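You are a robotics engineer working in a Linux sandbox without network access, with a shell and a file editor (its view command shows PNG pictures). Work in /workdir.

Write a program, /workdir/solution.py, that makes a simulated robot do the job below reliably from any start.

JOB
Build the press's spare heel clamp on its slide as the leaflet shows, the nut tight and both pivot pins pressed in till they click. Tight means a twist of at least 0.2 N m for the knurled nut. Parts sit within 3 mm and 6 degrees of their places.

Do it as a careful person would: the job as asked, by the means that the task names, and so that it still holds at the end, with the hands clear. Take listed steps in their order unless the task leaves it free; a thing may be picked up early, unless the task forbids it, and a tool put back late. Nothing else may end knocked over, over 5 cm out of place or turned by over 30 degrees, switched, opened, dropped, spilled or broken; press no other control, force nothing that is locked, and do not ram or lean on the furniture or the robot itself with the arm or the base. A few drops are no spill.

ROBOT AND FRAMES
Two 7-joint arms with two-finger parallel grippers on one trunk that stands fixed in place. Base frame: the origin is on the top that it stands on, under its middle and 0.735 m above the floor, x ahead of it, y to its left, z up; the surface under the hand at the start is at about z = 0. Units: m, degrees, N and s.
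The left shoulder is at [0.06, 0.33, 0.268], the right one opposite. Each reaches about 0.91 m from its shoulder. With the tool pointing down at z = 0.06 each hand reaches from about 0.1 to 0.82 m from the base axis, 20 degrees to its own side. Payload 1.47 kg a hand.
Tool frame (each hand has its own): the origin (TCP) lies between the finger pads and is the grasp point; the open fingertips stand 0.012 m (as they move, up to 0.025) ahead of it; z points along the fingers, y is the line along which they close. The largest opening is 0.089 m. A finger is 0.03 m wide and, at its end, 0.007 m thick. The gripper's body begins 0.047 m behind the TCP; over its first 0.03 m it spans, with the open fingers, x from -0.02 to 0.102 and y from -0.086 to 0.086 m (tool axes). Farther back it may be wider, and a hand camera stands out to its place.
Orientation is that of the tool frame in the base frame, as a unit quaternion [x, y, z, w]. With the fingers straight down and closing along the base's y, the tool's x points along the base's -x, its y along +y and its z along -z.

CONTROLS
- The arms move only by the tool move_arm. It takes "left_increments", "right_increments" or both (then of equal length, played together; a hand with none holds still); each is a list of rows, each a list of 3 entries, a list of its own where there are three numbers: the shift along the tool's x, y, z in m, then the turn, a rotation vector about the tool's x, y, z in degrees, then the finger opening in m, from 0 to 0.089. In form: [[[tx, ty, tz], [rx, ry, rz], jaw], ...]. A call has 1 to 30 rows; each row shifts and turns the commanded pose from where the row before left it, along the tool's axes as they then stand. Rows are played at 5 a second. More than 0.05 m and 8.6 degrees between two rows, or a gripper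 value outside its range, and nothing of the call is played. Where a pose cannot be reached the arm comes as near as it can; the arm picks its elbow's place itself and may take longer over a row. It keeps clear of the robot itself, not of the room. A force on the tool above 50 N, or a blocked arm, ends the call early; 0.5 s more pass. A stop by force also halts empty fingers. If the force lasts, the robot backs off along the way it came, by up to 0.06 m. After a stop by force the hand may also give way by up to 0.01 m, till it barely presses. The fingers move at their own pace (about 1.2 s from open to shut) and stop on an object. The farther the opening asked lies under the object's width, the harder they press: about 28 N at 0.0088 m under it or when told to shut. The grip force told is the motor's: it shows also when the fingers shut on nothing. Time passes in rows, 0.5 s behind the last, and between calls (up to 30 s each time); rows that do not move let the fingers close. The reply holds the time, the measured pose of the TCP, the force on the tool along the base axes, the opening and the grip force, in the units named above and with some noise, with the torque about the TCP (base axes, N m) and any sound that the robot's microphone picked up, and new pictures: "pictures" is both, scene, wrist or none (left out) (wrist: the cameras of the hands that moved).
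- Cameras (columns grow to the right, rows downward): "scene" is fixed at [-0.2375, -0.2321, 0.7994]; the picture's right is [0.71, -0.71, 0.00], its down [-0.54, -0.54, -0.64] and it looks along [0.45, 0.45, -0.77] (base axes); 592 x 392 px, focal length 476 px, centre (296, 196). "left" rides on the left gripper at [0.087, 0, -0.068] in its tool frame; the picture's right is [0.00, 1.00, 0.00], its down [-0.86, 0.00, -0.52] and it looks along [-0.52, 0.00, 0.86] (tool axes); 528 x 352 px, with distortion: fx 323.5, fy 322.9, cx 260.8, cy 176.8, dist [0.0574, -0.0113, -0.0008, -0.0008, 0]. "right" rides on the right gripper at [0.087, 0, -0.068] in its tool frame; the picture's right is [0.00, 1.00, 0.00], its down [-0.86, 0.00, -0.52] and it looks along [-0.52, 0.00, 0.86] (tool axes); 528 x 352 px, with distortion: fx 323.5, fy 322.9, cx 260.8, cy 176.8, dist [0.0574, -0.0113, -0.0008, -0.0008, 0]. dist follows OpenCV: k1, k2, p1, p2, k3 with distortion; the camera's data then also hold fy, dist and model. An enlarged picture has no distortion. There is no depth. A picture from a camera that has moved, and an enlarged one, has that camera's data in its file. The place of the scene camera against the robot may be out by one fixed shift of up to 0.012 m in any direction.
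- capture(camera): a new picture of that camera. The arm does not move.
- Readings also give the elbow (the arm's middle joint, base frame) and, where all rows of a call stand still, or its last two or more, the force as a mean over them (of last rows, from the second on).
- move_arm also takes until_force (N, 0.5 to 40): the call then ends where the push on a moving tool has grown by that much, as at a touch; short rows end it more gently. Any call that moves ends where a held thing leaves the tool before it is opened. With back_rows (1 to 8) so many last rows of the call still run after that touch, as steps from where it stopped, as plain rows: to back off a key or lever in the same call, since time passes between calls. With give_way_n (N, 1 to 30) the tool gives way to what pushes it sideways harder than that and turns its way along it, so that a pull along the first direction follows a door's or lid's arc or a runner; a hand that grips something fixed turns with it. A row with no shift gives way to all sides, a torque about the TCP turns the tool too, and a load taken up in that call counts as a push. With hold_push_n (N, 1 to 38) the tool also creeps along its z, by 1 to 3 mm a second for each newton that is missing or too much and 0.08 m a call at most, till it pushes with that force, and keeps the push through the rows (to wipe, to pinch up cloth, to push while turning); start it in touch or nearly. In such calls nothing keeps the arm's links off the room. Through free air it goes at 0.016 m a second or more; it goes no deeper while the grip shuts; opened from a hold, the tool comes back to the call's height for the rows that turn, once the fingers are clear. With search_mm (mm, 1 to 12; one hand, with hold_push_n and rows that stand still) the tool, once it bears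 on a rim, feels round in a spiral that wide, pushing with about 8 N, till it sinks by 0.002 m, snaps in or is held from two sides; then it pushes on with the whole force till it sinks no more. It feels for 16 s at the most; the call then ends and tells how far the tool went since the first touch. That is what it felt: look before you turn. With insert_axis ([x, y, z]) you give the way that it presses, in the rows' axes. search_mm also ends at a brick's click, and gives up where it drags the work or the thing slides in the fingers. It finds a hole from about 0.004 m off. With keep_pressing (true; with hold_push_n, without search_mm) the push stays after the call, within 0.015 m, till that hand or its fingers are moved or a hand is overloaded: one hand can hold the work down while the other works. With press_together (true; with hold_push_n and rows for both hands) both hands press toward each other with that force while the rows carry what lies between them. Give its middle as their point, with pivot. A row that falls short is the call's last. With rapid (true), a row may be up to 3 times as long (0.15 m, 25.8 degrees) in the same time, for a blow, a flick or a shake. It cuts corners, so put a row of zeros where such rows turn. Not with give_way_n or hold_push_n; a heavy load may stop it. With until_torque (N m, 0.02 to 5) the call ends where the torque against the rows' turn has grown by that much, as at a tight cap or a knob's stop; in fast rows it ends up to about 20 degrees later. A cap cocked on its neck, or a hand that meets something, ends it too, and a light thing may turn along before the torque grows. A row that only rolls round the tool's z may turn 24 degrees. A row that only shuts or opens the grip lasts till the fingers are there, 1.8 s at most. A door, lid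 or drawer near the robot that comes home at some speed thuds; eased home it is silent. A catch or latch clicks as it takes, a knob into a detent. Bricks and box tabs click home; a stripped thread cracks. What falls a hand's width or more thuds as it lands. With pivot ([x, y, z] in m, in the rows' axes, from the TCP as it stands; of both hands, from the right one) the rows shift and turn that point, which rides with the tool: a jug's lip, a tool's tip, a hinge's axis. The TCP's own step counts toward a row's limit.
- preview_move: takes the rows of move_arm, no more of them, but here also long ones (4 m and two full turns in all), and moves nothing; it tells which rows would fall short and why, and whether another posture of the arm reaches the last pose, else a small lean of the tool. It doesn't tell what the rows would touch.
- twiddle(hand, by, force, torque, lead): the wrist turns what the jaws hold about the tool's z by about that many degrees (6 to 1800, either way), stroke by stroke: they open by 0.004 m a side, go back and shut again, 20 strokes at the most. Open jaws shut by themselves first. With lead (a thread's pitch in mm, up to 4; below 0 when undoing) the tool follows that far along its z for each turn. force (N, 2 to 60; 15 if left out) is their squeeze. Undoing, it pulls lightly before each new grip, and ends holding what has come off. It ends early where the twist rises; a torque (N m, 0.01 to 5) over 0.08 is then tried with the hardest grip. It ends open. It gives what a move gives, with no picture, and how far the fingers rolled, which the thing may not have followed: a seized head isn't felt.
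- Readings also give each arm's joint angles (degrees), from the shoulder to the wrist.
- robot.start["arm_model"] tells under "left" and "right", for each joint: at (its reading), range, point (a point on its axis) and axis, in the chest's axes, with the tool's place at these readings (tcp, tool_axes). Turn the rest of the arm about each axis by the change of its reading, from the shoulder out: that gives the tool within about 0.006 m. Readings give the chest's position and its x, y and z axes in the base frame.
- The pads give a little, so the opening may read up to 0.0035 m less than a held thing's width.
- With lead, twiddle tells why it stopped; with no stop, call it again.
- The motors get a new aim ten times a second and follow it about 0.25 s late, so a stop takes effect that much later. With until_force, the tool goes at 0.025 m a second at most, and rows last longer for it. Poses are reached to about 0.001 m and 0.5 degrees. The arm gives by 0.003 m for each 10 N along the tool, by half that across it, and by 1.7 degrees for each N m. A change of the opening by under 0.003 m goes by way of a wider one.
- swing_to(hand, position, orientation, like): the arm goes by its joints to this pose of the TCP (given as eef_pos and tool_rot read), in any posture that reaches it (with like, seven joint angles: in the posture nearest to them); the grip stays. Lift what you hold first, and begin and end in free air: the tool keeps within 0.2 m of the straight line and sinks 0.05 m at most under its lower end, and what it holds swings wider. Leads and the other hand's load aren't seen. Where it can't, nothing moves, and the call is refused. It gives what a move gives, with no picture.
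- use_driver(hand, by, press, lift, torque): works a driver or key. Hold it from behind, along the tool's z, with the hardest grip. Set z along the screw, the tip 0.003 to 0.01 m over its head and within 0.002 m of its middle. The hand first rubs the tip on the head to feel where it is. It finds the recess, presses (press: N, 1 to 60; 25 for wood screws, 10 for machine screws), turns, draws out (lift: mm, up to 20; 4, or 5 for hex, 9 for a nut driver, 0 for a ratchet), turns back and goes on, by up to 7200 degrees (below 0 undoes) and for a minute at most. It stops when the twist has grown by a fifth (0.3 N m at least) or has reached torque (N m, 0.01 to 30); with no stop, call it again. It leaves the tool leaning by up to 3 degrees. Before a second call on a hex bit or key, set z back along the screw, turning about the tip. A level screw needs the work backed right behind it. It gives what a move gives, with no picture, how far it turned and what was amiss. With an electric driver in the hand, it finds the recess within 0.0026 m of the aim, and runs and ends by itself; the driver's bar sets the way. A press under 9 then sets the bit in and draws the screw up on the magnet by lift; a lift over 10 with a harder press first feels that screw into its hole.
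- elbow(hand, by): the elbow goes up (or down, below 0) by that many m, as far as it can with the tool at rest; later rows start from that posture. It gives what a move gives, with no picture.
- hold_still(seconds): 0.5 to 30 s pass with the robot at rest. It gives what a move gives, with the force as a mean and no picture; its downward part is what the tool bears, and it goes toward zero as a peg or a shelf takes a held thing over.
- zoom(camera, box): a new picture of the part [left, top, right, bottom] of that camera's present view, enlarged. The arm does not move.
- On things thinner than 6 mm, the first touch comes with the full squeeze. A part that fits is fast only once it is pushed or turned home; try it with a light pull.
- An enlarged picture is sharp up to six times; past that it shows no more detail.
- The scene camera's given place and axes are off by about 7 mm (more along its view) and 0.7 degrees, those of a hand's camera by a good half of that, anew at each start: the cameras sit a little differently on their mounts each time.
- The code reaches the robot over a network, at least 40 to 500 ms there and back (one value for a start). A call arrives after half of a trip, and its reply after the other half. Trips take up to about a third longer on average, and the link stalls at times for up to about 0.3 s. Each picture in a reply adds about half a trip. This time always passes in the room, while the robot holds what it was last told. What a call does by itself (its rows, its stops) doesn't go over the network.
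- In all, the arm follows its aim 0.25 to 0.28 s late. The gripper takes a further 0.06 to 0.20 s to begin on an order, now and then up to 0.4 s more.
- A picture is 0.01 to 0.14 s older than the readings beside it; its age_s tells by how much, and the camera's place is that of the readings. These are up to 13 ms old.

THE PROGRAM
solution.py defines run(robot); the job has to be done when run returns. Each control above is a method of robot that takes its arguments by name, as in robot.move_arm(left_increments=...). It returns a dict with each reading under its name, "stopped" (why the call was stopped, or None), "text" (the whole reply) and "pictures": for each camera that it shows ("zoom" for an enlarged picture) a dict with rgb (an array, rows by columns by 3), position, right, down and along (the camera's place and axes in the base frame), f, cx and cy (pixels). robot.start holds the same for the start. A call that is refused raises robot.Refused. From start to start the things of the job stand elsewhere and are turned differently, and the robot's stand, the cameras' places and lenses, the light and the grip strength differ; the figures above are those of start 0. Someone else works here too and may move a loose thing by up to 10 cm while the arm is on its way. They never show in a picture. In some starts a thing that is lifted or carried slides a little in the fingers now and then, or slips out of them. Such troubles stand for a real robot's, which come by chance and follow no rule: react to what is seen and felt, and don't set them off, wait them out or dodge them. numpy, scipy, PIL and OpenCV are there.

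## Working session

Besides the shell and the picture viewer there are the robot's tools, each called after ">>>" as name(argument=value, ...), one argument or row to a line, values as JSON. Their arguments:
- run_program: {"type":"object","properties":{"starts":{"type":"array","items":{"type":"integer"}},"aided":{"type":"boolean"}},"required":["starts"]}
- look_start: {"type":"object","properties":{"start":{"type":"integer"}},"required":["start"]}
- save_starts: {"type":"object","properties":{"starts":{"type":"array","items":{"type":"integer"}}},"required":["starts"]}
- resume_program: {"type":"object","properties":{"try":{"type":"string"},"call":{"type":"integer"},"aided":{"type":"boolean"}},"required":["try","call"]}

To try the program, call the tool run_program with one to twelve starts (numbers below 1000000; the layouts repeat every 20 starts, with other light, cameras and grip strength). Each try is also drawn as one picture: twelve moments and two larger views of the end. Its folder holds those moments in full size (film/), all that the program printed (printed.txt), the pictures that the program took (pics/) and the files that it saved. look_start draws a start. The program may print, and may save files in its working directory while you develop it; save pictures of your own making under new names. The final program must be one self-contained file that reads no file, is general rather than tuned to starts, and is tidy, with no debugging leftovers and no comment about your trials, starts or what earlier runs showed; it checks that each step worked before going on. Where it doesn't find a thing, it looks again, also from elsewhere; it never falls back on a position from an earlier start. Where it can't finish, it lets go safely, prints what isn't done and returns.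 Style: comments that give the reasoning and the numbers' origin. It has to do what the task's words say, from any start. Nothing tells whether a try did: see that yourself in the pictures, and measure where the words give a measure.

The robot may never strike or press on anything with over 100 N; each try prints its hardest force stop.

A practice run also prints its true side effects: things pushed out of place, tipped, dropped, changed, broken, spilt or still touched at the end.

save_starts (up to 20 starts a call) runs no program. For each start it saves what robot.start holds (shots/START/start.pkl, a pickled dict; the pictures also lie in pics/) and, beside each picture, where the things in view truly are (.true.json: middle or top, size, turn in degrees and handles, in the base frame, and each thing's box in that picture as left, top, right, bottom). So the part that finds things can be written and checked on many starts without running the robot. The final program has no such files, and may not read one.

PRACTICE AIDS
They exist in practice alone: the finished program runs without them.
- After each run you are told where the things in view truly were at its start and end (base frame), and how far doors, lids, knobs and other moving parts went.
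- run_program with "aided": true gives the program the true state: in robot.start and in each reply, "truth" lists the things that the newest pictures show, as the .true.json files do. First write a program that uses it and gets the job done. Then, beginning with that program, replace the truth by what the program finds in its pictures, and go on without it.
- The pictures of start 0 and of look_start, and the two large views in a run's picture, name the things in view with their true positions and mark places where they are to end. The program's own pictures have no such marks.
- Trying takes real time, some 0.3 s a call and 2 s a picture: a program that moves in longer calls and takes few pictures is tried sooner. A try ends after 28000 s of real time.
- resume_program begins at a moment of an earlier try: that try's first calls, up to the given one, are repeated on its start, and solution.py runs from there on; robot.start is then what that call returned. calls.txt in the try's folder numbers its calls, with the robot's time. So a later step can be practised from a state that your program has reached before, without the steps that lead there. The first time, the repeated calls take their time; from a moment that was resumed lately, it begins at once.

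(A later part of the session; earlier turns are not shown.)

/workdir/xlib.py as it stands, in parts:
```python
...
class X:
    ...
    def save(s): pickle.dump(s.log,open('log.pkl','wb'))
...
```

>>> run_program(
  starts=[212,213,214,215,216,217,218,219,220,221,222,223],
)

```text
start 212: the program ran to its end; ended at 805 s after 350 calls; force stops 0; side effects: none; picture: runs/057_start212/film.png
truly, at the start (base frame, m): height ring middle [0.26, -0.015, 0.006], turned 165.0 degrees; last pin middle [0.108, -0.001, 0.038], turned -159.0 degrees; heel band middle [0.336, 0.482, 0.018], turned -95.0 degrees; clamp arm middle [0.252, 0.316, 0.014], turned -102.0 degrees; clamp arm middle [0.233, 0.391, 0.014], turned -92.0 degrees; tie bar middle [0.335, -0.072, 0.005], turned -78.0 degrees; knurled nut middle [0.236, -0.083, 0.009], turned 159.0 degrees; pivot pin middle [0.09, 0.048, 0.024], turned -159.0 degrees; pivot pin middle [0.127, -0.049, 0.024], turned -159.0 degrees; heel clamp leaflet middle [0.52, 0.193, 0.133], turned -98.0 degrees; pin block middle [0.108, -0.001, 0.014], turned -69.0 degrees; cedar heel block middle [0.292, -0.206, 0.025], turned 4.0 degrees
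truly, at the end (base frame, m): height ring middle [0.221, 0.135, 0.024], turned 169.0 degrees; last pin middle [0.22, 0.135, 0.04], turned -164.0 degrees; heel band middle [0.242, 0.135, 0.036], turned -90.0 degrees; clamp arm middle [0.259, 0.198, 0.032], turned -89.0 degrees; clamp arm middle [0.259, 0.073, 0.032], turned -90.0 degrees; tie bar middle [0.329, 0.135, 0.035], turned -90.0 degrees; knurled nut middle [0.291, 0.135, 0.037], turned -162.0 degrees; pivot pin middle [0.24, 0.203, 0.026], turned -160.0 degrees; pivot pin middle [0.24, 0.067, 0.026], turned -175.0 degrees; heel clamp leaflet middle [0.52, 0.193, 0.133], turned -98.0 degrees; shoe tree leaflet middle [0.519, -0.42, 0.133], turned -90.0 degrees; cedar toe block middle [0.299, -0.499, 0.026], turned -168.0 degrees; cedar side wing middle [0.194, -0.521, 0.024], turned -43.0 degrees; brass tube middle [0.214, -0.34, 0.018], turned 180.0 degrees; tube rest middle [0.195, -0.34, 0.009], turned -90.0 degrees; brass tube middle [0.174, -0.34, 0.018], turned 180.0 degrees
The heel clamp is built.

start 213: the program ran to its end; ended at 141 s after 71 calls; force stops 0; side effects: none; picture: runs/057_start213/film.png
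truly, at the start (base frame, m): height ring middle [0.21, -0.459, 0.006], turned 176.0 degrees; last pin middle [0.072, -0.509, 0.038], turned -164.0 degrees; heel band middle [0.179, 0.036, 0.018], turned -109.0 degrees; clamp arm middle [0.292, -0.165, 0.014], turned -115.0 degrees; clamp arm middle [0.099, -0.138, 0.014], turned -66.0 degrees; tie bar middle [0.3, -0.469, 0.005], turned -109.0 degrees; knurled nut middle [0.186, -0.523, 0.009], turned -156.0 degrees; pivot pin middle [0.058, -0.459, 0.024], turned -164.0 degrees; pivot pin middle [0.086, -0.559, 0.024], turned -164.0 degrees; brass tube middle [0.124, -0.79, 0.018], turned 180.0 degrees; brass tube middle [0.164, -0.79, 0.018], turned 180.0 degrees; tube rest middle [0.145, -0.79, 0.009], turned -90.0 degrees; cedar heel block middle [0.242, -0.656, 0.025], turned 4.0 degrees; pin block middle [0.072, -0.509, 0.014], turned -74.0 degrees; cedar side wing middle [0.144, -0.971, 0.024], turned -43.0 degrees; heel clamp leaflet middle [0.511, -0.387, 0.133], turned -94.0 degrees
truly, at the end (base frame, m): height ring middle [0.169, -0.315, 0.024], turned -120.0 degrees; last pin middle [0.169, -0.315, 0.04], turned -75.0 degrees; heel band middle [0.179, 0.036, 0.018], turned -109.0 degrees; clamp arm middle [0.292, -0.165, 0.014], turned -115.0 degrees; clamp arm middle [0.099, -0.138, 0.014], turned -66.0 degrees; tie bar middle [0.3, -0.469, 0.005], turned -109.0 degrees; knurled nut middle [0.186, -0.523, 0.009], turned -156.0 degrees; pivot pin middle [0.058, -0.459, 0.024], turned -164.0 degrees; pivot pin middle [0.086, -0.559, 0.024], turned -164.0 degrees; cedar heel block middle [0.242, -0.656, 0.025], turned 4.0 degrees; brass tube middle [0.164, -0.79, 0.018], turned 180.0 degrees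; brass tube middle [0.124, -0.79, 0.018], turned 180.0 degrees; tube rest middle [0.145, -0.79, 0.009], turned -90.0 degrees; pin block middle [0.072, -0.509, 0.014], turned -74.0 degrees; shoe tree leaflet middle [0.468, -0.87, 0.133], turned -90.0 degrees
Stopped: the robot's own base stands where the heel band has to go.
Not done: heel band, knurled nut, red arm, green arm, red arm's pivot pin, green arm's pivot pin, tie bar.

start 214: the program ran to its end; ended at 677 s after 317 calls; force stops 0; side effects: none; picture: runs/057_start214/film.png
truly, at the start (base frame, m): height ring middle [0.221, -0.422, 0.006], turned -178.0 degrees; last pin middle [0.14, -0.467, 0.038], turned 160.0 degrees; heel band middle [0.235, 0.078, 0.018], turned -85.0 degrees; clamp arm middle [0.158, -0.112, 0.014], turned -87.0 degrees; clamp arm middle [0.346, -0.072, 0.014], turned -87.0 degrees; tie bar middle [0.328, -0.474, 0.005], turned -97.0 degrees; knurled nut middle [0.247, -0.501, 0.009], turned 162.0 degrees; pivot pin middle [0.157, -0.418, 0.024], turned 160.0 degrees; pivot pin middle [0.122, -0.516, 0.024], turned 160.0 degrees; brass tube middle [0.174, -0.74, 0.018], turned 180.0 degrees; brass tube middle [0.214, -0.74, 0.018], turned 180.0 degrees; tube rest middle [0.195, -0.74, 0.009], turned -90.0 degrees; heel clamp leaflet middle [0.491, -0.353, 0.133], turned -99.0 degrees; cedar side wing middle [0.194, -0.922, 0.024], turned -43.0 degrees; cedar heel block middle [0.292, -0.606, 0.025], turned 4.0 degrees; cedar toe block middle [0.298, -0.899, 0.026], turned -168.0 degrees
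truly, at the end (base frame, m): height ring middle [0.22, -0.266, 0.024], turned -130.0 degrees; last pin middle [0.22, -0.265, 0.04], turned -140.0 degrees; heel band middle [0.243, -0.265, 0.036], turned -91.0 degrees; clamp arm middle [0.258, -0.202, 0.032], turned -90.0 degrees; clamp arm middle [0.259, -0.327, 0.032], turned -90.0 degrees; tie bar middle [0.328, -0.264, 0.035], turned -90.0 degrees; knurled nut middle [0.291, -0.265, 0.037], turned -175.0 degrees; pivot pin middle [0.24, -0.333, 0.026], turned 151.0 degrees; brass tube middle [0.174, -0.74, 0.018], turned 180.0 degrees; tube rest middle [0.195, -0.74, 0.009], turned -90.0 degrees; brass tube middle [0.214, -0.74, 0.018], turned 180.0 degrees
The heel clamp is built.

start 215: the program ran to its end; ended at 701 s after 303 calls; force stops 0; side effects: none; picture: runs/057_start215/film.png
truly, at the start (base frame, m): height ring middle [0.421, -0.337, 0.006], turned -157.0 degrees; last pin middle [0.389, -0.443, 0.038], turned -118.0 degrees; heel band middle [0.161, 0.037, 0.018], turned -43.0 degrees; clamp arm middle [0.245, -0.054, 0.014], turned -54.0 degrees; clamp arm middle [0.082, -0.163, 0.014], turned -31.0 degrees; tie bar middle [0.485, -0.302, 0.005], turned -39.0 degrees; knurled nut middle [0.522, -0.268, 0.009], turned -137.0 degrees; pivot pin middle [0.344, -0.419, 0.024], turned -118.0 degrees; pivot pin middle [0.435, -0.468, 0.024], turned -118.0 degrees; heel clamp leaflet middle [0.517, 0.022, 0.133], turned -31.0 degrees; pin block middle [0.389, -0.443, 0.014], turned -28.0 degrees; cedar heel block middle [0.564, -0.434, 0.025], turned 49.0 degrees; brass tube middle [0.576, -0.612, 0.018], turned -135.0 degrees; brass tube middle [0.604, -0.584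, 0.018], turned -135.0 degrees; tube rest middle [0.591, -0.597, 0.009], turned -45.0 degrees
truly, at the end (base frame, m): height ring middle [0.273, -0.243, 0.024], turned -164.0 degrees; last pin middle [0.272, -0.243, 0.04], turned -120.0 degrees; heel band middle [0.288, -0.228, 0.036], turned -45.0 degrees; clamp arm middle [0.256, -0.172, 0.032], turned -46.0 degrees; clamp arm middle [0.344, -0.261, 0.032], turned -45.0 degrees; tie bar middle [0.35, -0.168, 0.035], turned -45.0 degrees; knurled nut middle [0.322, -0.194, 0.037], turned -139.0 degrees; pivot pin middle [0.238, -0.182, 0.026], turned -143.0 degrees; pivot pin middle [0.335, -0.278, 0.026], turned -116.0 degrees; heel clamp leaflet middle [0.517, 0.022, 0.133], turned -31.0 degrees
The heel clamp is built.

start 216: the program ran to its end; ended at 794 s after 346 calls; force stops 0; side effects: none; picture: runs/057_start216/film.png
truly, at the start (base frame, m): height ring middle [0.272, -0.038, 0.006], turned 155.0 degrees; last pin middle [0.174, -0.082, 0.038], turned 171.0 degrees; heel band middle [0.179, 0.491, 0.018], turned -94.0 degrees; clamp arm middle [0.264, 0.29, 0.014], turned -96.0 degrees; clamp arm middle [0.226, 0.39, 0.014], turned -100.0 degrees; tie bar middle [0.389, -0.064, 0.005], turned -105.0 degrees; knurled nut middle [0.244, -0.117, 0.009], turned 151.0 degrees; pivot pin middle [0.182, -0.031, 0.024], turned 171.0 degrees; pivot pin middle [0.166, -0.133, 0.024], turned 171.0 degrees; heel clamp leaflet middle [0.571, 0.099, 0.133], turned -98.0 degrees; cedar heel block middle [0.292, -0.206, 0.025], turned 4.0 degrees; pin block middle [0.174, -0.082, 0.014], turned -99.0 degrees
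truly, at the end (base frame, m): height ring middle [0.22, 0.135, 0.024], turned 147.0 degrees; last pin middle [0.22, 0.135, 0.04], turned 180.0 degrees; heel band middle [0.242, 0.135, 0.036], turned -89.0 degrees; clamp arm middle [0.259, 0.198, 0.032], turned -89.0 degrees; clamp arm middle [0.259, 0.073, 0.032], turned -90.0 degrees; tie bar middle [0.329, 0.135, 0.035], turned -90.0 degrees; knurled nut middle [0.291, 0.135, 0.037], turned 174.0 degrees; pivot pin middle [0.24, 0.203, 0.026], turned -171.0 degrees; pivot pin middle [0.24, 0.067, 0.026], turned 176.0 degrees; shoe tree leaflet middle [0.519, -0.42, 0.133], turned -90.0 degrees; heel clamp leaflet middle [0.571, 0.099, 0.133], turned -98.0 degrees; cedar toe block middle [0.298, -0.499, 0.026], turned -168.0 degrees; cedar side wing middle [0.194, -0.522, 0.024], turned -43.0 degrees; brass tube middle [0.214, -0.34, 0.018], turned 180.0 degrees; tube rest middle [0.195, -0.34, 0.009], turned -90.0 degrees; brass tube middle [0.174, -0.34, 0.018], turned 180.0 degrees
The heel clamp is built.

start 217: the program ran to its end; ended at 749 s after 333 calls; force stops 0; side effects: none; picture: runs/057_start217/film.png
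truly, at the start (base frame, m): height ring middle [0.267, -0.515, 0.006], turned 179.0 degrees; last pin middle [0.155, -0.596, 0.038], turned 151.0 degrees; heel band middle [0.15, -0.015, 0.018], turned -87.0 degrees; clamp arm middle [0.157, -0.216, 0.014], turned -96.0 degrees; clamp arm middle [0.142, -0.13, 0.014], turned -101.0 degrees; tie bar middle [0.319, -0.561, 0.005], turned -92.0 degrees; knurled nut middle [0.259, -0.583, 0.009], turned -160.0 degrees; pivot pin middle [0.181, -0.551, 0.024], turned 151.0 degrees; pivot pin middle [0.13, -0.642, 0.024], turned 151.0 degrees; brass tube middle [0.174, -0.84, 0.018], turned 180.0 degrees; pin block middle [0.155, -0.596, 0.014], turned -119.0 degrees; brass tube middle [0.214, -0.84, 0.018], turned 180.0 degrees; tube rest middle [0.195, -0.84, 0.009], turned -90.0 degrees; cedar heel block middle [0.292, -0.706, 0.025], turned 4.0 degrees
truly, at the end (base frame, m): height ring middle [0.22, -0.365, 0.024], turned -151.0 degrees; last pin middle [0.22, -0.365, 0.04], turned -160.0 degrees; heel band middle [0.242, -0.365, 0.036], turned -90.0 degrees; clamp arm middle [0.259, -0.302, 0.032], turned -90.0 degrees; clamp arm middle [0.259, -0.428, 0.032], turned -90.0 degrees; tie bar middle [0.328, -0.365, 0.035], turned -90.0 degrees; knurled nut middle [0.291, -0.365, 0.037], turned -135.0 degrees; pivot pin middle [0.24, -0.297, 0.026], turned -90.0 degrees; pivot pin middle [0.24, -0.433, 0.026], turned -174.0 degrees; brass tube middle [0.174, -0.84, 0.018], turned 180.0 degrees; pin block middle [0.156, -0.595, 0.014], turned -119.0 degrees; tube rest middle [0.195, -0.84, 0.009], turned -90.0 degrees; brass tube middle [0.214, -0.84, 0.018], turned 180.0 degrees; cedar heel block middle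 [0.292, -0.706, 0.025], turned 4.0 degrees
green arm: it slipped out of the fingers
The heel clamp is built.

start 218: the program ran to its end; ended at 660 s after 316 calls; force stops 0; side effects: none; picture: runs/057_start218/film.png
truly, at the start (base frame, m): height ring middle [0.225, -0.027, 0.006], turned -180.0 degrees; last pin middle [0.113, 0.049, 0.038], turned -154.0 degrees; heel band middle [0.325, 0.487, 0.018], turned -102.0 degrees; clamp arm middle [0.296, 0.313, 0.014], turned -88.0 degrees; clamp arm middle [0.214, 0.386, 0.014], turned -92.0 degrees; tie bar middle [0.317, -0.073, 0.005], turned -95.0 degrees; knurled nut middle [0.141, -0.072, 0.009], turned 161.0 degrees; pivot pin middle [0.09, 0.096, 0.024], turned -154.0 degrees; pivot pin middle [0.136, 0.002, 0.024], turned -154.0 degrees; heel clamp leaflet middle [0.536, 0.213, 0.133], turned -85.0 degrees; cedar heel block middle [0.292, -0.206, 0.025], turned 4.0 degrees; pin block middle [0.113, 0.049, 0.014], turned -64.0 degrees
truly, at the end (base frame, m): height ring middle [0.22, 0.135, 0.024], turned -173.0 degrees; last pin middle [0.22, 0.135, 0.04], turned -123.0 degrees; heel band middle [0.243, 0.135, 0.036], turned -89.0 degrees; clamp arm middle [0.258, 0.197, 0.032], turned -90.0 degrees; clamp arm middle [0.259, 0.072, 0.032], turned -90.0 degrees; tie bar middle [0.327, 0.135, 0.035], turned -90.0 degrees; knurled nut middle [0.291, 0.135, 0.037], turned -148.0 degrees; pivot pin middle [0.24, 0.067, 0.026], turned -155.0 degrees; pivot pin middle [0.24, 0.203, 0.026], turned 150.0 degrees; heel clamp leaflet middle [0.536, 0.213, 0.133], turned -85.0 degrees; shoe tree leaflet middle [0.519, -0.42, 0.133], turned -90.0 degrees; cedar toe block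 middle [0.298, -0.499, 0.026], turned -168.0 degrees; cedar side wing middle [0.194, -0.522, 0.024], turned -43.0 degrees; brass tube middle [0.214, -0.34, 0.018], turned 180.0 degrees; tube rest middle [0.195, -0.34, 0.009], turned -90.0 degrees; brass tube middle [0.174, -0.34, 0.018], turned 180.0 degrees
The heel clamp is built.

start 219: the program ran to its end; ended at 743 s after 350 calls; force stops 0; side effects: none; picture: runs/057_start219/film.png
truly, at the start (base frame, m): height ring middle [0.405, -0.271, 0.006], turned -135.0 degrees; last pin middle [0.406, -0.378, 0.038], turned -130.0 degrees; heel band middle [0.066, 0.161, 0.018], turned -58.0 degrees; clamp arm middle [0.141, -0.103, 0.014], turned -37.0 degrees; clamp arm middle [0.17, 0.035, 0.014], turned -40.0 degrees; tie bar middle [0.496, -0.252, 0.005], turned -48.0 degrees; knurled nut middle [0.458, -0.338, 0.009], turned -156.0 degrees; pivot pin middle [0.366, -0.344, 0.024], turned -130.0 degrees; pivot pin middle [0.445, -0.412, 0.024], turned -130.0 degrees; heel clamp leaflet middle [0.57, -0.01, 0.133], turned -60.0 degrees; pin block middle [0.406, -0.378, 0.014], turned -40.0 degrees; brass tube middle [0.576, -0.541, 0.018], turned -135.0 degrees; cedar heel block middle [0.564, -0.363, 0.025], turned 49.0 degrees; brass tube middle [0.604, -0.513, 0.018], turned -135.0 degrees; tube rest middle [0.591, -0.527, 0.009], turned -45.0 degrees
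truly, at the end (base frame, m): height ring middle [0.272, -0.172, 0.024], turned -122.0 degrees; last pin middle [0.272, -0.174, 0.04], turned -113.0 degrees; heel band middle [0.288, -0.157, 0.036], turned -45.0 degrees; clamp arm middle [0.255, -0.102, 0.032], turned -45.0 degrees; clamp arm middle [0.344, -0.19, 0.032], turned -45.0 degrees; tie bar middle [0.348, -0.096, 0.035], turned -45.0 degrees; knurled nut middle [0.322, -0.123, 0.037], turned -148.0 degrees; pivot pin middle [0.238, -0.111, 0.026], turned -28.0 degrees; pivot pin middle [0.334, -0.207, 0.026], turned -131.0 degrees; heel clamp leaflet middle [0.57, -0.01, 0.133], turned -60.0 degrees
height ring: the fingers did not shut on it
The heel clamp is built.

start 220: the program ran to its end; ended at 858 s after 383 calls; force stops 0; side effects: none; picture: runs/057_start220/film.png
truly, at the start (base frame, m): height ring middle [0.233, -0.069, 0.006], turned 167.0 degrees; last pin middle [0.102, -0.1, 0.038], turned -165.0 degrees; heel band middle [0.219, 0.454, 0.018], turned -105.0 degrees; clamp arm middle [0.28, 0.231, 0.014], turned -98.0 degrees; clamp arm middle [0.273, 0.337, 0.014], turned -88.0 degrees; tie bar middle [0.315, -0.106, 0.005], turned -86.0 degrees; knurled nut middle [0.265, -0.142, 0.009], turned -143.0 degrees; pivot pin middle [0.089, -0.049, 0.024], turned -165.0 degrees; pivot pin middle [0.116, -0.15, 0.024], turned -165.0 degrees; heel clamp leaflet middle [0.537, 0.016, 0.133], turned -105.0 degrees; cedar heel block middle [0.292, -0.256, 0.025], turned 4.0 degrees; pin block middle [0.102, -0.1, 0.014], turned -75.0 degrees
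truly, at the end (base frame, m): height ring middle [0.219, 0.085, 0.024], turned 165.0 degrees; last pin middle [0.22, 0.085, 0.04], turned -165.0 degrees; heel band middle [0.243, 0.085, 0.036], turned -90.0 degrees; clamp arm middle [0.259, 0.148, 0.032], turned -90.0 degrees; clamp arm middle [0.259, 0.022, 0.032], turned -89.0 degrees; tie bar middle [0.329, 0.085, 0.035], turned -90.0 degrees; knurled nut middle [0.291, 0.085, 0.037], turned 169.0 degrees; pivot pin middle [0.24, 0.017, 0.026], turned -42.0 degrees; pivot pin middle [0.24, 0.153, 0.026], turned 101.0 degrees; shoe tree leaflet middle [0.519, -0.47, 0.133], turned -90.0 degrees; cedar toe block middle [0.298, -0.549, 0.026], turned -168.0 degrees; cedar side wing middle [0.194, -0.572, 0.024], turned -43.0 degrees; brass tube middle [0.214, -0.39, 0.018], turned 180.0 degrees; tube rest middle [0.195, -0.39, 0.009], turned -90.0 degrees; brass tube middle [0.174, -0.39, 0.018], turned 180.0 degrees; cedar heel block middle [0.292, -0.256, 0.025], turned 4.0 degrees
last pin: it slipped out of the fingers
heel band: the fingers did not get down to it
The heel clamp is built.

start 221: the program ran to its end; ended at 659 s after 333 calls; force stops 0; side effects: none; picture: runs/057_start221/film.png
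truly, at the start (base frame, m): height ring middle [0.227, -0.015, 0.006], turned 175.0 degrees; last pin middle [0.118, -0.077, 0.038], turned -150.0 degrees; heel band middle [0.196, 0.477, 0.018], turned -88.0 degrees; clamp arm middle [0.229, 0.302, 0.014], turned -95.0 degrees; clamp arm middle [0.31, 0.382, 0.014], turned -93.0 degrees; tie bar middle [0.32, -0.075, 0.005], turned -74.0 degrees; knurled nut middle [0.214, -0.078, 0.009], turned 157.0 degrees; pivot pin middle [0.092, -0.032, 0.024], turned -150.0 degrees; pivot pin middle [0.144, -0.123, 0.024], turned -150.0 degrees; heel clamp leaflet middle [0.502, 0.032, 0.133], turned -91.0 degrees; cedar heel block middle [0.292, -0.206, 0.025], turned 4.0 degrees
truly, at the end (base frame, m): height ring middle [0.22, 0.134, 0.024], turned 171.0 degrees; last pin middle [0.22, 0.135, 0.04], turned 169.0 degrees; heel band middle [0.244, 0.135, 0.036], turned -90.0 degrees; clamp arm middle [0.258, 0.197, 0.032], turned -90.0 degrees; clamp arm middle [0.258, 0.072, 0.032], turned -90.0 degrees; tie bar middle [0.327, 0.135, 0.035], turned -90.0 degrees; knurled nut middle [0.291, 0.135, 0.037], turned -164.0 degrees; pivot pin middle [0.24, 0.203, 0.026], turned 155.0 degrees; pivot pin middle [0.24, 0.067, 0.026], turned -138.0 degrees; shoe tree leaflet middle [0.519, -0.42, 0.133], turned -90.0 degrees; heel clamp leaflet middle [0.502, 0.032, 0.133], turned -91.0 degrees; cedar toe block middle [0.298, -0.499, 0.026], turned -168.0 degrees; cedar side wing middle [0.194, -0.522, 0.024], turned -43.0 degrees; brass tube middle [0.214, -0.34, 0.018], turned 180.0 degrees; tube rest middle [0.195, -0.34, 0.009], turned -90.0 degrees; brass tube middle [0.174, -0.34, 0.018], turned 180.0 degrees
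The heel clamp is built.

start 222: the program ran to its end; ended at 642 s after 327 calls; force stops 0; side effects: none; picture: runs/057_start222/film.png
truly, at the start (base frame, m): height ring middle [0.234, -0.01, 0.006], turned -161.0 degrees; last pin middle [0.138, -0.091, 0.038], turned 161.0 degrees; heel band middle [0.215, 0.52, 0.018], turned -102.0 degrees; clamp arm middle [0.261, 0.326, 0.014], turned -91.0 degrees; clamp arm middle [0.314, 0.397, 0.014], turned -85.0 degrees; tie bar middle [0.385, -0.007, 0.005], turned -93.0 degrees; knurled nut middle [0.325, -0.041, 0.009], turned 144.0 degrees; pivot pin middle [0.155, -0.042, 0.024], turned 161.0 degrees; pivot pin middle [0.12, -0.14, 0.024], turned 161.0 degrees; heel clamp leaflet middle [0.545, 0.192, 0.133], turned -88.0 degrees; cedar heel block middle [0.292, -0.206, 0.025], turned 4.0 degrees; pin block middle [0.138, -0.091, 0.014], turned -109.0 degrees
truly, at the end (base frame, m): height ring middle [0.22, 0.134, 0.024], turned -163.0 degrees; last pin middle [0.22, 0.135, 0.04], turned 141.0 degrees; heel band middle [0.243, 0.134, 0.036], turned -90.0 degrees; clamp arm middle [0.258, 0.198, 0.032], turned -89.0 degrees; clamp arm middle [0.259, 0.073, 0.032], turned -89.0 degrees; tie bar middle [0.327, 0.137, 0.035], turned -90.0 degrees; knurled nut middle [0.291, 0.135, 0.037], turned 152.0 degrees; pivot pin middle [0.24, 0.203, 0.026], turned 166.0 degrees; pivot pin middle [0.24, 0.067, 0.026], turned 153.0 degrees; heel clamp leaflet middle [0.545, 0.192, 0.133], turned -88.0 degrees; shoe tree leaflet middle [0.519, -0.42, 0.133], turned -90.0 degrees; cedar toe block middle [0.299, -0.499, 0.026], turned -168.0 degrees; cedar side wing middle [0.194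, -0.521, 0.024], turned -43.0 degrees; brass tube middle [0.214, -0.34, 0.018], turned 180.0 degrees; tube rest middle [0.195, -0.34, 0.009], turned -90.0 degrees; brass tube middle [0.174, -0.34, 0.018], turned 180.0 degrees
The heel clamp is built.

start 223: the program ran to its end; ended at 564 s after 292 calls; force stops 0; side effects: none; picture: runs/057_start223/film.png
truly, at the start (base frame, m): height ring middle [0.23, -0.014, 0.006], turned -144.0 degrees; last pin middle [0.128, 0.004, 0.038], turned -155.0 degrees; heel band middle [0.321, 0.497, 0.018], turned -71.0 degrees; clamp arm middle [0.244, 0.323, 0.014], turned -92.0 degrees; clamp arm middle [0.272, 0.392, 0.014], turned -92.0 degrees; tie bar middle [0.356, -0.073, 0.005], turned -94.0 degrees; knurled nut middle [0.285, -0.112, 0.009], turned 166.0 degrees; pivot pin middle [0.106, 0.051, 0.024], turned -155.0 degrees; pivot pin middle [0.15, -0.043, 0.024], turned -155.0 degrees; heel clamp leaflet middle [0.513, 0.16, 0.133], turned -89.0 degrees; cedar heel block middle [0.292, -0.206, 0.025], turned 4.0 degrees; pin block middle [0.128, 0.004, 0.014], turned -65.0 degrees
truly, at the end (base frame, m): height ring middle [0.219, 0.135, 0.024], turned -145.0 degrees; last pin middle [0.22, 0.135, 0.04], turned -162.0 degrees; heel band middle [0.242, 0.134, 0.036], turned -90.0 degrees; clamp arm middle [0.259, 0.198, 0.032], turned -90.0 degrees; clamp arm middle [0.259, 0.072, 0.032], turned -90.0 degrees; tie bar middle [0.328, 0.135, 0.035], turned -90.0 degrees; knurled nut middle [0.291, 0.135, 0.037], turned -152.0 degrees; pivot pin middle [0.24, 0.203, 0.026], turned 108.0 degrees; pivot pin middle [0.24, 0.067, 0.026], turned -137.0 degrees; heel clamp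 leaflet middle [0.513, 0.16, 0.133], turned -89.0 degrees; shoe tree leaflet middle [0.519, -0.42, 0.133], turned -90.0 degrees; cedar toe block middle [0.299, -0.499, 0.026], turned -168.0 degrees; cedar side wing middle [0.194, -0.521, 0.024], turned -43.0 degrees; brass tube middle [0.214, -0.34, 0.018], turned 180.0 degrees; tube rest middle [0.195, -0.34, 0.009], turned -90.0 degrees; brass tube middle [0.174, -0.34, 0.018], turned 180.0 degrees
The heel clamp is built.
```

```bash
cd /workdir && python3 - <<'EOF'
import glob
from PIL import Image
fs=sorted(glob.glob('runs/057_start214/pics/*_zoom.png'))
sel=[fs[-10],fs[-3],fs[-2]]
ims=[Image.open(f).convert('RGB').resize((528,352)) for f in sel]
o=Image.new('RGB',(528*3,352))
for k,i in enumerate(ims): o.paste(i,(528*k,0))
o.save('pics/end214.png'); print(sel)
EOF
```

```text
['runs/057_start214/pics/352_zoom.png', 'runs/057_start214/pics/359_zoom.png', 'runs/057_start214/pics/360_zoom.png']
```

View /workdir/pics/end214.png

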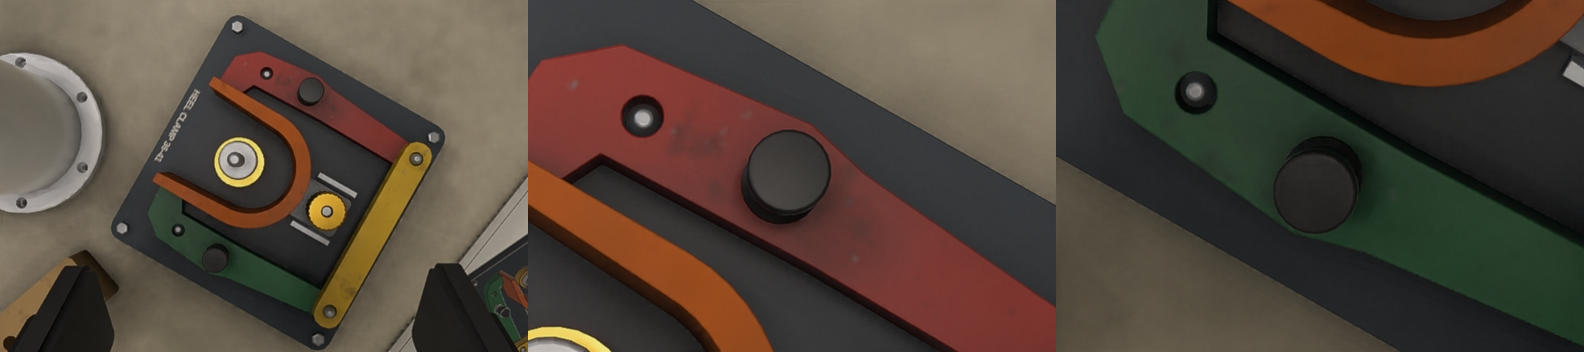

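>>> run_program(
  starts=[224,225,226,227,228,229,230,231],
)

```text
start 224: the program ran to its end; ended at 689 s after 331 calls; force stops 0; side effects: none; picture: runs/058_start224/film.png
truly, at the start (base frame, m): height ring middle [0.374, -0.276, 0.006], turned -153.0 degrees; last pin middle [0.28, -0.356, 0.038], turned -135.0 degrees; heel band middle [0.157, 0.157, 0.018], turned -21.0 degrees; clamp arm middle [0.242, 0.018, 0.014], turned -53.0 degrees; clamp arm middle [0.104, -0.104, 0.014], turned -42.0 degrees; tie bar middle [0.501, -0.137, 0.005], turned -22.0 degrees; knurled nut middle [0.456, -0.343, 0.009], turned -121.0 degrees; pivot pin middle [0.317, -0.393, 0.024], turned -135.0 degrees; heel clamp leaflet middle [0.582, 0.012, 0.133], turned -49.0 degrees; pin block middle [0.28, -0.356, 0.014], turned -45.0 degrees; brass tube middle [0.576, -0.541, 0.018], turned -135.0 degrees; cedar heel block middle [0.564, -0.363, 0.025], turned 49.0 degrees; brass tube middle [0.604, -0.513, 0.018], turned -135.0 degrees; tube rest middle [0.591, -0.527, 0.009], turned -45.0 degrees
truly, at the end (base frame, m): height ring middle [0.272, -0.174, 0.024], turned -132.0 degrees; last pin middle [0.272, -0.174, 0.04], turned -121.0 degrees; heel band middle [0.288, -0.158, 0.036], turned -45.0 degrees; clamp arm middle [0.255, -0.102, 0.032], turned -45.0 degrees; clamp arm middle [0.344, -0.19, 0.032], turned -45.0 degrees; tie bar middle [0.348, -0.096, 0.035], turned 135.0 degrees; knurled nut middle [0.322, -0.123, 0.037], turned -107.0 degrees; pivot pin middle [0.238, -0.111, 0.026], turned -79.0 degrees; pivot pin middle [0.335, -0.207, 0.026], turned -124.0 degrees; heel clamp leaflet middle [0.582, 0.012, 0.133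], turned -49.0 degrees
The heel clamp is built.

start 225: the program ran to its end; ended at 695 s after 345 calls; force stops 0; side effects: none; picture: runs/058_start225/film.png
truly, at the start (base frame, m): height ring middle [0.242, -0.045, 0.006], turned -159.0 degrees; last pin middle [0.122, -0.061, 0.038], turned 175.0 degrees; heel band middle [0.268, 0.478, 0.018], turned -100.0 degrees; clamp arm middle [0.324, 0.311, 0.014], turned -92.0 degrees; clamp arm middle [0.223, 0.382, 0.014], turned -85.0 degrees; tie bar middle [0.392, 0.039, 0.005], turned -89.0 degrees; knurled nut middle [0.305, -0.119, 0.009], turned 147.0 degrees; pivot pin middle [0.127, -0.009, 0.024], turned 175.0 degrees; pivot pin middle [0.117, -0.113, 0.024], turned 175.0 degrees; heel clamp leaflet middle [0.559, 0.065, 0.133], turned -98.0 degrees; cedar heel block middle [0.292, -0.206, 0.025], turned 4.0 degrees; pin block middle [0.122, -0.061, 0.014], turned -95.0 degrees
truly, at the end (base frame, m): height ring middle [0.22, 0.135, 0.024], turned -155.0 degrees; last pin middle [0.22, 0.135, 0.04], turned -178.0 degrees; heel band middle [0.243, 0.135, 0.036], turned -90.0 degrees; clamp arm middle [0.259, 0.197, 0.032], turned -90.0 degrees; clamp arm middle [0.259, 0.073, 0.032], turned -90.0 degrees; tie bar middle [0.329, 0.135, 0.035], turned -90.0 degrees; knurled nut middle [0.291, 0.135, 0.037], turned -180.0 degrees; pivot pin middle [0.24, 0.203, 0.026], turned 132.0 degrees; pivot pin middle [0.24, 0.067, 0.026], turned -171.0 degrees; shoe tree leaflet middle [0.519, -0.42, 0.133], turned -90.0 degrees; heel clamp leaflet middle [0.559, 0.065, 0.133], turned -98.0 degrees; cedar toe block middle [0.298, -0.499, 0.026], turned -168.0 degrees; cedar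 side wing middle [0.194, -0.522, 0.024], turned -43.0 degrees; brass tube middle [0.214, -0.34, 0.018], turned 180.0 degrees; tube rest middle [0.195, -0.34, 0.009], turned -90.0 degrees; brass tube middle [0.174, -0.34, 0.018], turned 180.0 degrees
The heel clamp is built.

start 226: the program ran to its end; ended at 762 s after 328 calls; force stops 0; side effects: none; picture: runs/058_start226/film.png
truly, at the start (base frame, m): height ring middle [0.243, -0.513, 0.006], turned 176.0 degrees; last pin middle [0.09, -0.537, 0.038], turned 161.0 degrees; heel band middle [0.159, 0.009, 0.018], turned -114.0 degrees; clamp arm middle [0.152, -0.194, 0.014], turned -85.0 degrees; clamp arm middle [0.177, -0.1, 0.014], turned -89.0 degrees; tie bar middle [0.344, -0.572, 0.005], turned -73.0 degrees; knurled nut middle [0.186, -0.556, 0.009], turned -170.0 degrees; pivot pin middle [0.107, -0.488, 0.024], turned 161.0 degrees; pivot pin middle [0.073, -0.587, 0.024], turned 161.0 degrees; brass tube middle [0.174, -0.84, 0.018], turned 180.0 degrees; brass tube middle [0.214, -0.84, 0.018], turned 180.0 degrees; tube rest middle [0.195, -0.84, 0.009], turned -90.0 degrees; pin block middle [0.09, -0.537, 0.014], turned -109.0 degrees; cedar heel block middle [0.292, -0.706, 0.025], turned 4.0 degrees; cedar side wing middle [0.194, -1.022, 0.024], turned -43.0 degrees; heel clamp leaflet middle [0.539, -0.356, 0.133], turned -98.0 degrees
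truly, at the end (base frame, m): height ring middle [0.22, -0.365, 0.024], turned -162.0 degrees; last pin middle [0.219, -0.365, 0.04], turned -136.0 degrees; heel band middle [0.243, -0.365, 0.036], turned -90.0 degrees; clamp arm middle [0.259, -0.302, 0.032], turned -90.0 degrees; clamp arm middle [0.259, -0.428, 0.032], turned -90.0 degrees; tie bar middle [0.328, -0.365, 0.035], turned -90.0 degrees; knurled nut middle [0.291, -0.365, 0.037], turned -128.0 degrees; pivot pin middle [0.24, -0.297, 0.026], turned -70.0 degrees; pivot pin middle [0.24, -0.433, 0.026], turned -167.0 degrees; brass tube middle [0.174, -0.84, 0.018], turned 180.0 degrees; pin block middle [0.09, -0.537, 0.014], turned -109.0 degrees; tube rest middle [0.195, -0.84, 0.009], turned -90.0 degrees; brass tube middle [0.214, -0.84, 0.018], turned 180.0 degrees; cedar heel block middle [0.292, -0.706, 0.025], turned 4.0 degrees
heel band: the fingers did not shut on it
The heel clamp is built.

start 227: the program ran to its end; ended at 573 s after 295 calls; force stops 0; side effects: none; picture: runs/058_start227/film.png
truly, at the start (base frame, m): height ring middle [0.495, 0.437, 0.006], turned -67.0 degrees; last pin middle [0.59, 0.325, 0.038], turned -79.0 degrees; heel band middle [0.19, -0.029, 0.018], turned 56.0 degrees; clamp arm middle [0.263, 0.174, 0.014], turned 53.0 degrees; clamp arm middle [0.178, 0.131, 0.014], turned 34.0 degrees; tie bar middle [0.371, 0.494, 0.005], turned 21.0 degrees; knurled nut middle [0.422, 0.43, 0.009], turned -33.0 degrees; pivot pin middle [0.539, 0.315, 0.024], turned -79.0 degrees; pivot pin middle [0.641, 0.335, 0.024], turned -79.0 degrees; cedar heel block middle [0.575, 0.564, 0.025], turned 139.0 degrees; heel clamp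 leaflet middle [0.215, 0.59, 0.133], turned 47.0 degrees; pin block middle [0.59, 0.325, 0.014], turned 11.0 degrees; brass tube middle [0.725, 0.604, 0.018], turned -45.0 degrees; brass tube middle [0.753, 0.576, 0.018], turned -45.0 degrees; tube rest middle [0.739, 0.591, 0.009], turned 45.0 degrees
truly, at the end (base frame, m): height ring middle [0.386, 0.272, 0.024], turned -62.0 degrees; last pin middle [0.386, 0.272, 0.04], turned -75.0 degrees; heel band middle [0.368, 0.289, 0.036], turned 45.0 degrees; clamp arm middle [0.314, 0.256, 0.032], turned 45.0 degrees; clamp arm middle [0.403, 0.344, 0.032], turned 44.0 degrees; tie bar middle [0.31, 0.349, 0.035], turned 45.0 degrees; knurled nut middle [0.335, 0.323, 0.037], turned -118.0 degrees; pivot pin middle [0.419, 0.335, 0.026], turned -46.0 degrees; pivot pin middle [0.323, 0.238, 0.026], turned -64.0 degrees; heel clamp leaflet middle [0.215, 0.59, 0.133], turned 47.0 degrees; shoe care box middle [0.282, -0.517, 0.015], turned 135.0 degrees; blue polish tin middle [0.579, -0.616, 0.015], turned 132.0 degrees; shoe tree leaflet middle [0.566, 0.876, 0.133], turned 45.0 degrees; black polish tin middle [0.512, -0.697, 0.015], turned 122.0 degrees
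The heel clamp is built.

start 228: the program ran to its end; ended at 623 s after 308 calls; force stops 0; side effects: none; picture: runs/058_start228/film.png
truly, at the start (base frame, m): height ring middle [0.279, -0.502, 0.006], turned 178.0 degrees; last pin middle [0.134, -0.566, 0.038], turned -160.0 degrees; clamp arm middle [0.291, -0.218, 0.014], turned -104.0 degrees; tie bar middle [0.368, -0.537, 0.005], turned -105.0 degrees; knurled nut middle [0.294, -0.603, 0.009], turned -159.0 degrees; pivot pin middle [0.117, -0.517, 0.024], turned -160.0 degrees; pivot pin middle [0.152, -0.615, 0.024], turned -160.0 degrees; heel clamp leaflet middle [0.529, -0.313, 0.133], turned -87.0 degrees; brass tube middle [0.174, -0.84, 0.018], turned 180.0 degrees; brass tube middle [0.214, -0.84, 0.018], turned 180.0 degrees; pin block middle [0.134, -0.566, 0.014], turned -70.0 degrees; tube rest middle [0.195, -0.84, 0.009], turned -90.0 degrees; cedar heel block middle [0.292, -0.706, 0.025], turned 4.0 degrees
truly, at the end (base frame, m): height ring middle [0.22, -0.365, 0.024], turned -119.0 degrees; last pin middle [0.22, -0.365, 0.04], turned -123.0 degrees; heel band middle [0.242, -0.364, 0.036], turned -90.0 degrees; clamp arm middle [0.259, -0.302, 0.032], turned -90.0 degrees; clamp arm middle [0.259, -0.427, 0.032], turned -90.0 degrees; tie bar middle [0.328, -0.364, 0.035], turned -90.0 degrees; knurled nut middle [0.291, -0.365, 0.037], turned -128.0 degrees; pivot pin middle [0.24, -0.297, 0.026], turned -34.0 degrees; pivot pin middle [0.24, -0.433, 0.026], turned -151.0 degrees; brass tube middle [0.174, -0.84, 0.018], turned 180.0 degrees; pin block middle [0.134, -0.565, 0.014], turned -70.0 degrees; tube rest middle [0.195, -0.84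, 0.009], turned -90.0 degrees; brass tube middle [0.214, -0.84, 0.018], turned 180.0 degrees; cedar heel block middle [0.292, -0.706, 0.025], turned 4.0 degrees
The heel clamp is built.

start 229: the program ran to its end; ended at 779 s after 387 calls; force stops 0; side effects: none; picture: runs/058_start229/film.png
truly, at the start (base frame, m): height ring middle [0.275, -0.062, 0.006], turned 180.0 degrees; last pin middle [0.108, -0.104, 0.038], turned -156.0 degrees; heel band middle [0.297, 0.437, 0.018], turned -96.0 degrees; clamp arm middle [0.124, 0.223, 0.014], turned -75.0 degrees; clamp arm middle [0.315, 0.331, 0.014], turned -77.0 degrees; tie bar middle [0.38, -0.065, 0.005], turned -99.0 degrees; knurled nut middle [0.277, -0.125, 0.009], turned 162.0 degrees; pivot pin middle [0.087, -0.057, 0.024], turned -156.0 degrees; pivot pin middle [0.129, -0.152, 0.024], turned -156.0 degrees; heel clamp leaflet middle [0.56, -0.006, 0.133], turned -79.0 degrees; cedar heel block middle [0.292, -0.256, 0.025], turned 4.0 degrees; pin block middle [0.108, -0.104, 0.014], turned -66.0 degrees
truly, at the end (base frame, m): height ring middle [0.221, 0.085, 0.024], turned -171.0 degrees; last pin middle [0.22, 0.085, 0.04], turned -158.0 degrees; heel band middle [0.242, 0.084, 0.036], turned -90.0 degrees; clamp arm middle [0.259, 0.148, 0.032], turned -90.0 degrees; clamp arm middle [0.258, 0.022, 0.032], turned -90.0 degrees; tie bar middle [0.329, 0.084, 0.035], turned -90.0 degrees; knurled nut middle [0.291, 0.085, 0.037], turned 176.0 degrees; pivot pin middle [0.24, 0.017, 0.026], turned 145.0 degrees; pivot pin middle [0.24, 0.153, 0.026], turned -24.0 degrees; shoe tree leaflet middle [0.519, -0.47, 0.133], turned -90.0 degrees; cedar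 toe block middle [0.298, -0.549, 0.026], turned -168.0 degrees; cedar side wing middle [0.194, -0.572, 0.024], turned -43.0 degrees; brass tube middle [0.214, -0.39, 0.018], turned 180.0 degrees; tube rest middle [0.195, -0.39, 0.009], turned -90.0 degrees; brass tube middle [0.174, -0.39, 0.018], turned 180.0 degrees; cedar heel block middle [0.292, -0.256, 0.025], turned 4.0 degrees
heel band: the fingers did not shut on it
red arm: it lay awkwardly and had to be moved first
The heel clamp is built.

start 230: the program ran to its end; ended at 669 s after 334 calls; force stops 0; side effects: none; picture: runs/058_start230/film.png
truly, at the start (base frame, m): height ring middle [0.247, -0.011, 0.006], turned 161.0 degrees; last pin middle [0.128, -0.008, 0.038], turned -157.0 degrees; heel band middle [0.337, 0.518, 0.018], turned -80.0 degrees; clamp arm middle [0.281, 0.309, 0.014], turned -103.0 degrees; clamp arm middle [0.302, 0.398, 0.014], turned -85.0 degrees; tie bar middle [0.319, -0.069, 0.005], turned -85.0 degrees; knurled nut middle [0.268, -0.074, 0.009], turned -163.0 degrees; pivot pin middle [0.107, 0.04, 0.024], turned -157.0 degrees; pivot pin middle [0.148, -0.056, 0.024], turned -157.0 degrees; heel clamp leaflet middle [0.563, 0.094, 0.133], turned -72.0 degrees; pin block middle [0.128, -0.008, 0.014], turned -67.0 degrees; cedar heel block middle [0.292, -0.206, 0.025], turned 4.0 degrees
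truly, at the end (base frame, m): height ring middle [0.221, 0.134, 0.024], turned 166.0 degrees; last pin middle [0.22, 0.135, 0.04], turned -160.0 degrees; heel band middle [0.243, 0.135, 0.036], turned -90.0 degrees; clamp arm middle [0.258, 0.197, 0.032], turned -90.0 degrees; clamp arm middle [0.258, 0.072, 0.032], turned -90.0 degrees; tie bar middle [0.328, 0.134, 0.035], turned -90.0 degrees; knurled nut middle [0.291, 0.135, 0.037], turned -145.0 degrees; pivot pin middle [0.24, 0.203, 0.026], turned 94.0 degrees; pivot pin middle [0.24, 0.067, 0.026], turned -150.0 degrees; shoe tree leaflet middle [0.519, -0.42, 0.133], turned -90.0 degrees; heel clamp leaflet middle [0.563, 0.094, 0.133], turned -72.0 degrees; cedar toe block middle [0.298, -0.499, 0.026], turned -168.0 degrees; cedar side wing middle [0.194, -0.522, 0.024], turned -43.0 degrees; brass tube middle [0.214, -0.34, 0.018], turned 180.0 degrees; tube rest middle [0.195, -0.34, 0.009], turned -90.0 degrees; brass tube middle [0.174, -0.34, 0.018], turned 180.0 degrees
tie bar: the fingers did not get down to it
The heel clamp is built.

start 231: the program ran to its end; ended at 781 s after 383 calls; force stops 0; side effects: none; picture: runs/058_start231/film.png
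truly, at the start (base frame, m): height ring middle [0.212, -0.537, 0.006], turned 163.0 degrees; last pin middle [0.126, -0.495, 0.038], turned -158.0 degrees; heel band middle [0.14, -0.038, 0.018], turned -84.0 degrees; clamp arm middle [0.155, -0.218, 0.014], turned -79.0 degrees; clamp arm middle [0.308, -0.144, 0.014], turned -88.0 degrees; tie bar middle [0.361, -0.574, 0.005], turned -114.0 degrees; knurled nut middle [0.268, -0.572, 0.009], turned 162.0 degrees; pivot pin middle [0.106, -0.447, 0.024], turned -158.0 degrees; pivot pin middle [0.145, -0.543, 0.024], turned -158.0 degrees; heel clamp leaflet middle [0.552, -0.257, 0.133], turned -76.0 degrees; brass tube middle [0.174, -0.84, 0.018], turned 180.0 degrees; brass tube middle [0.214, -0.84, 0.018], turned 180.0 degrees; tube rest middle [0.195, -0.84, 0.009], turned -90.0 degrees; cedar heel block middle [0.292, -0.706, 0.025], turned 4.0 degrees; pin block middle [0.126, -0.495, 0.014], turned -68.0 degrees
truly, at the end (base frame, m): height ring middle [0.221, -0.366, 0.024], turned 165.0 degrees; last pin middle [0.22, -0.365, 0.04], turned 106.0 degrees; heel band middle [0.243, -0.365, 0.036], turned -90.0 degrees; clamp arm middle [0.258, -0.302, 0.032], turned -90.0 degrees; clamp arm middle [0.258, -0.427, 0.032], turned -90.0 degrees; tie bar middle [0.327, -0.365, 0.035], turned -90.0 degrees; knurled nut middle [0.291, -0.365, 0.037], turned -178.0 degrees; pivot pin middle [0.24, -0.297, 0.027], turned -31.0 degrees; pivot pin middle [0.24, -0.433, 0.026], turned -152.0 degrees; brass tube middle [0.174, -0.84, 0.018], turned 180.0 degrees; tube rest middle [0.195, -0.84, 0.009], turned -90.0 degrees; brass tube middle [0.214, -0.84, 0.018], turned 180.0 degrees; pin block middle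 [0.124, -0.495, 0.014], turned -68.0 degrees; cedar heel block middle [0.292, -0.706, 0.025], turned 4.0 degrees
last pin: it slipped out of the fingers
last pin: it lay awkwardly and had to be moved first
The heel clamp is built.
```

```bash
cd /workdir; sed -n 262,383p runs/058_start231/calls.txt | awk '{printf "%s:%s:%s  ", $1,$2,substr($4,1,4)} END{print ""}'; cat > solution.py <<'EOF'
def run(robot):
    from PIL import Image
    print([l for l in robot.start["text"].split("\n") if not l.startswith(("chest","left")) and "elbow" not in l])
    r = robot.capture(camera="right")
EOF
```

```text
262:581.2:move  263:582.4:move  264:584.6:move  265:584.8:prev  266:591.0:move  267:591.1:zoom  268:592.5:move  269:595.9:move  270:597.6:move  271:607.8:move  272:608.8:move  273:610.4:move  274:611.8:move  275:611.9:zoom  276:614.1:elbo  277:614.2:prev  278:614.3:prev  279:617.3:move  280:618.1:move  281:619.9:move  282:623.4:move  283:625.0:move  284:626.9:move  285:631.0:move  286:632.6:move  287:633.8:move  288:633.9:zoom  289:634.7:prev  290:639.5:move  291:641.1:move  292:641.2:zoom  293:641.8:zoom  294:644.2:elbo  295:644.4:prev  296:644.5:prev  297:647.7:move  298:647.8:zoom  299:649.3:move  300:651.7:move  301:653.1:move  302:655.3:move  303:655.5:prev  304:658.7:move  305:658.8:zoom  306:660.2:move  307:662.2:move  308:673.5:move  309:675.0:move  310:676.6:move  311:678.0:move  312:678.1:zoom  313:679.7:elbo  314:679.8:prev  315:680.0:prev  316:683.0:move  317:683.8:move  318:685.6:move  319:689.3:move  320:690.9:move  321:692.1:move  322:692.2:zoom  323:693.0:prev  324:697.6:move  325:699.2:move  326:699.3:zoom  327:699.9:zoom  328:700.3:zoom  329:702.8:elbo  330:703.0:prev  331:703.1:prev  332:709.8:move  333:711.0:move  334:711.1:zoom  335:712.4:move  336:714.8:move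  337:716.2:move  338:717.4:move  339:717.6:prev  340:721.4:move  341:721.5:zoom  342:722.8:move  343:724.4:move  344:734.8:move  345:735.8:move  346:737.2:move  347:738.6:move  348:738.7:zoom  349:739.2:prev  350:741.8:move  351:743.6:move  352:743.7:zoom  353:744.3:zoom  354:747.9:elbo  355:748.0:prev  356:748.1:prev  357:750.5:move  358:751.7:move  359:754.1:move  360:755.3:move  361:760.9:move  362:762.1:move  363:763.5:move  364:765.0:move  365:765.2:prev  366:767.6:move  367:769.2:move  368:769.3:zoom  369:769.8:zoom  370:770.1:prev  371:771.1:move  372:771.2:zoom  373:771.8:zoom  374:772.0:zoom  375:772.3:zoom  376:772.7:zoom  377:773.1:zoom  378:773.4:zoom  379:773.7:zoom  380:774.4:zoom  381:774.8:zoom  382:775.3:prev  383:780.5:move  
```

>>> resume_program(
  try="058_start231",
  call=282,
)

```text
start 231: the program ran to its end; ended at 624 s after 1 calls; force stops 0; side effects: wc pivot l is still touched; picture: runs/059_start231/film.png
truly, at the start (base frame, m): height ring middle [0.212, -0.537, 0.006], turned 163.0 degrees; last pin middle [0.126, -0.495, 0.038], turned -158.0 degrees; heel band middle [0.14, -0.038, 0.018], turned -84.0 degrees; clamp arm middle [0.155, -0.218, 0.014], turned -79.0 degrees; clamp arm middle [0.308, -0.144, 0.014], turned -88.0 degrees; tie bar middle [0.361, -0.574, 0.005], turned -114.0 degrees; knurled nut middle [0.268, -0.572, 0.009], turned 162.0 degrees; pivot pin middle [0.106, -0.447, 0.024], turned -158.0 degrees; pivot pin middle [0.145, -0.543, 0.024], turned -158.0 degrees; heel clamp leaflet middle [0.552, -0.257, 0.133], turned -76.0 degrees; brass tube middle [0.174, -0.84, 0.018], turned 180.0 degrees; brass tube middle [0.214, -0.84, 0.018], turned 180.0 degrees; tube rest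 middle [0.195, -0.84, 0.009], turned -90.0 degrees; cedar heel block middle [0.292, -0.706, 0.025], turned 4.0 degrees; pin block middle [0.126, -0.495, 0.014], turned -68.0 degrees
truly, at the end (base frame, m): height ring middle [0.221, -0.366, 0.024], turned 165.0 degrees; last pin middle [0.22, -0.365, 0.04], turned 106.0 degrees; heel band middle [0.243, -0.365, 0.036], turned -90.0 degrees; clamp arm middle [0.259, -0.302, 0.032], turned -90.0 degrees; clamp arm middle [0.259, -0.427, 0.032], turned -90.0 degrees; tie bar middle [0.361, -0.574, 0.005], turned -114.0 degrees; knurled nut middle [0.291, -0.365, 0.037], turned -178.0 degrees; pivot pin middle [0.24, -0.297, 0.027], turned -31.0 degrees; pivot pin middle [0.144, -0.543, 0.024], turned -158.0 degrees; pin block middle [0.124, -0.495, 0.014], turned -68.0 degrees; heel clamp leaflet middle [0.552, -0.257, 0.133], turned -76.0 degrees; cedar heel block middle [0.292, -0.706, 0.025], turned 4.0 degrees
['t: 623.4', 'right_eef_pos: [0.2325, -0.2972, 0.0739]', 'right_tool_rot: [0.996, 0.0, -0.086, 0.002]', 'right_wrist_force: [-0.4, -0.4, 1.0]', 'right_moment: [0.0, -0.03, -0.02]', 'right_width: 0.0', 'right_finger_force: 19.4', 'right_joint angles: [-3.4, -41.2, 16.9, 176.5, 15.2, 54.5, -1.5]', "right joints allow a turn about the tool's z of: [100.0, -230.0]", 'heard: snap', "stopped in row 15 (right hand): the force on the tool changed by as much as was asked; the commanded pose now lies on the row's line, as far along as the tool got"]
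```

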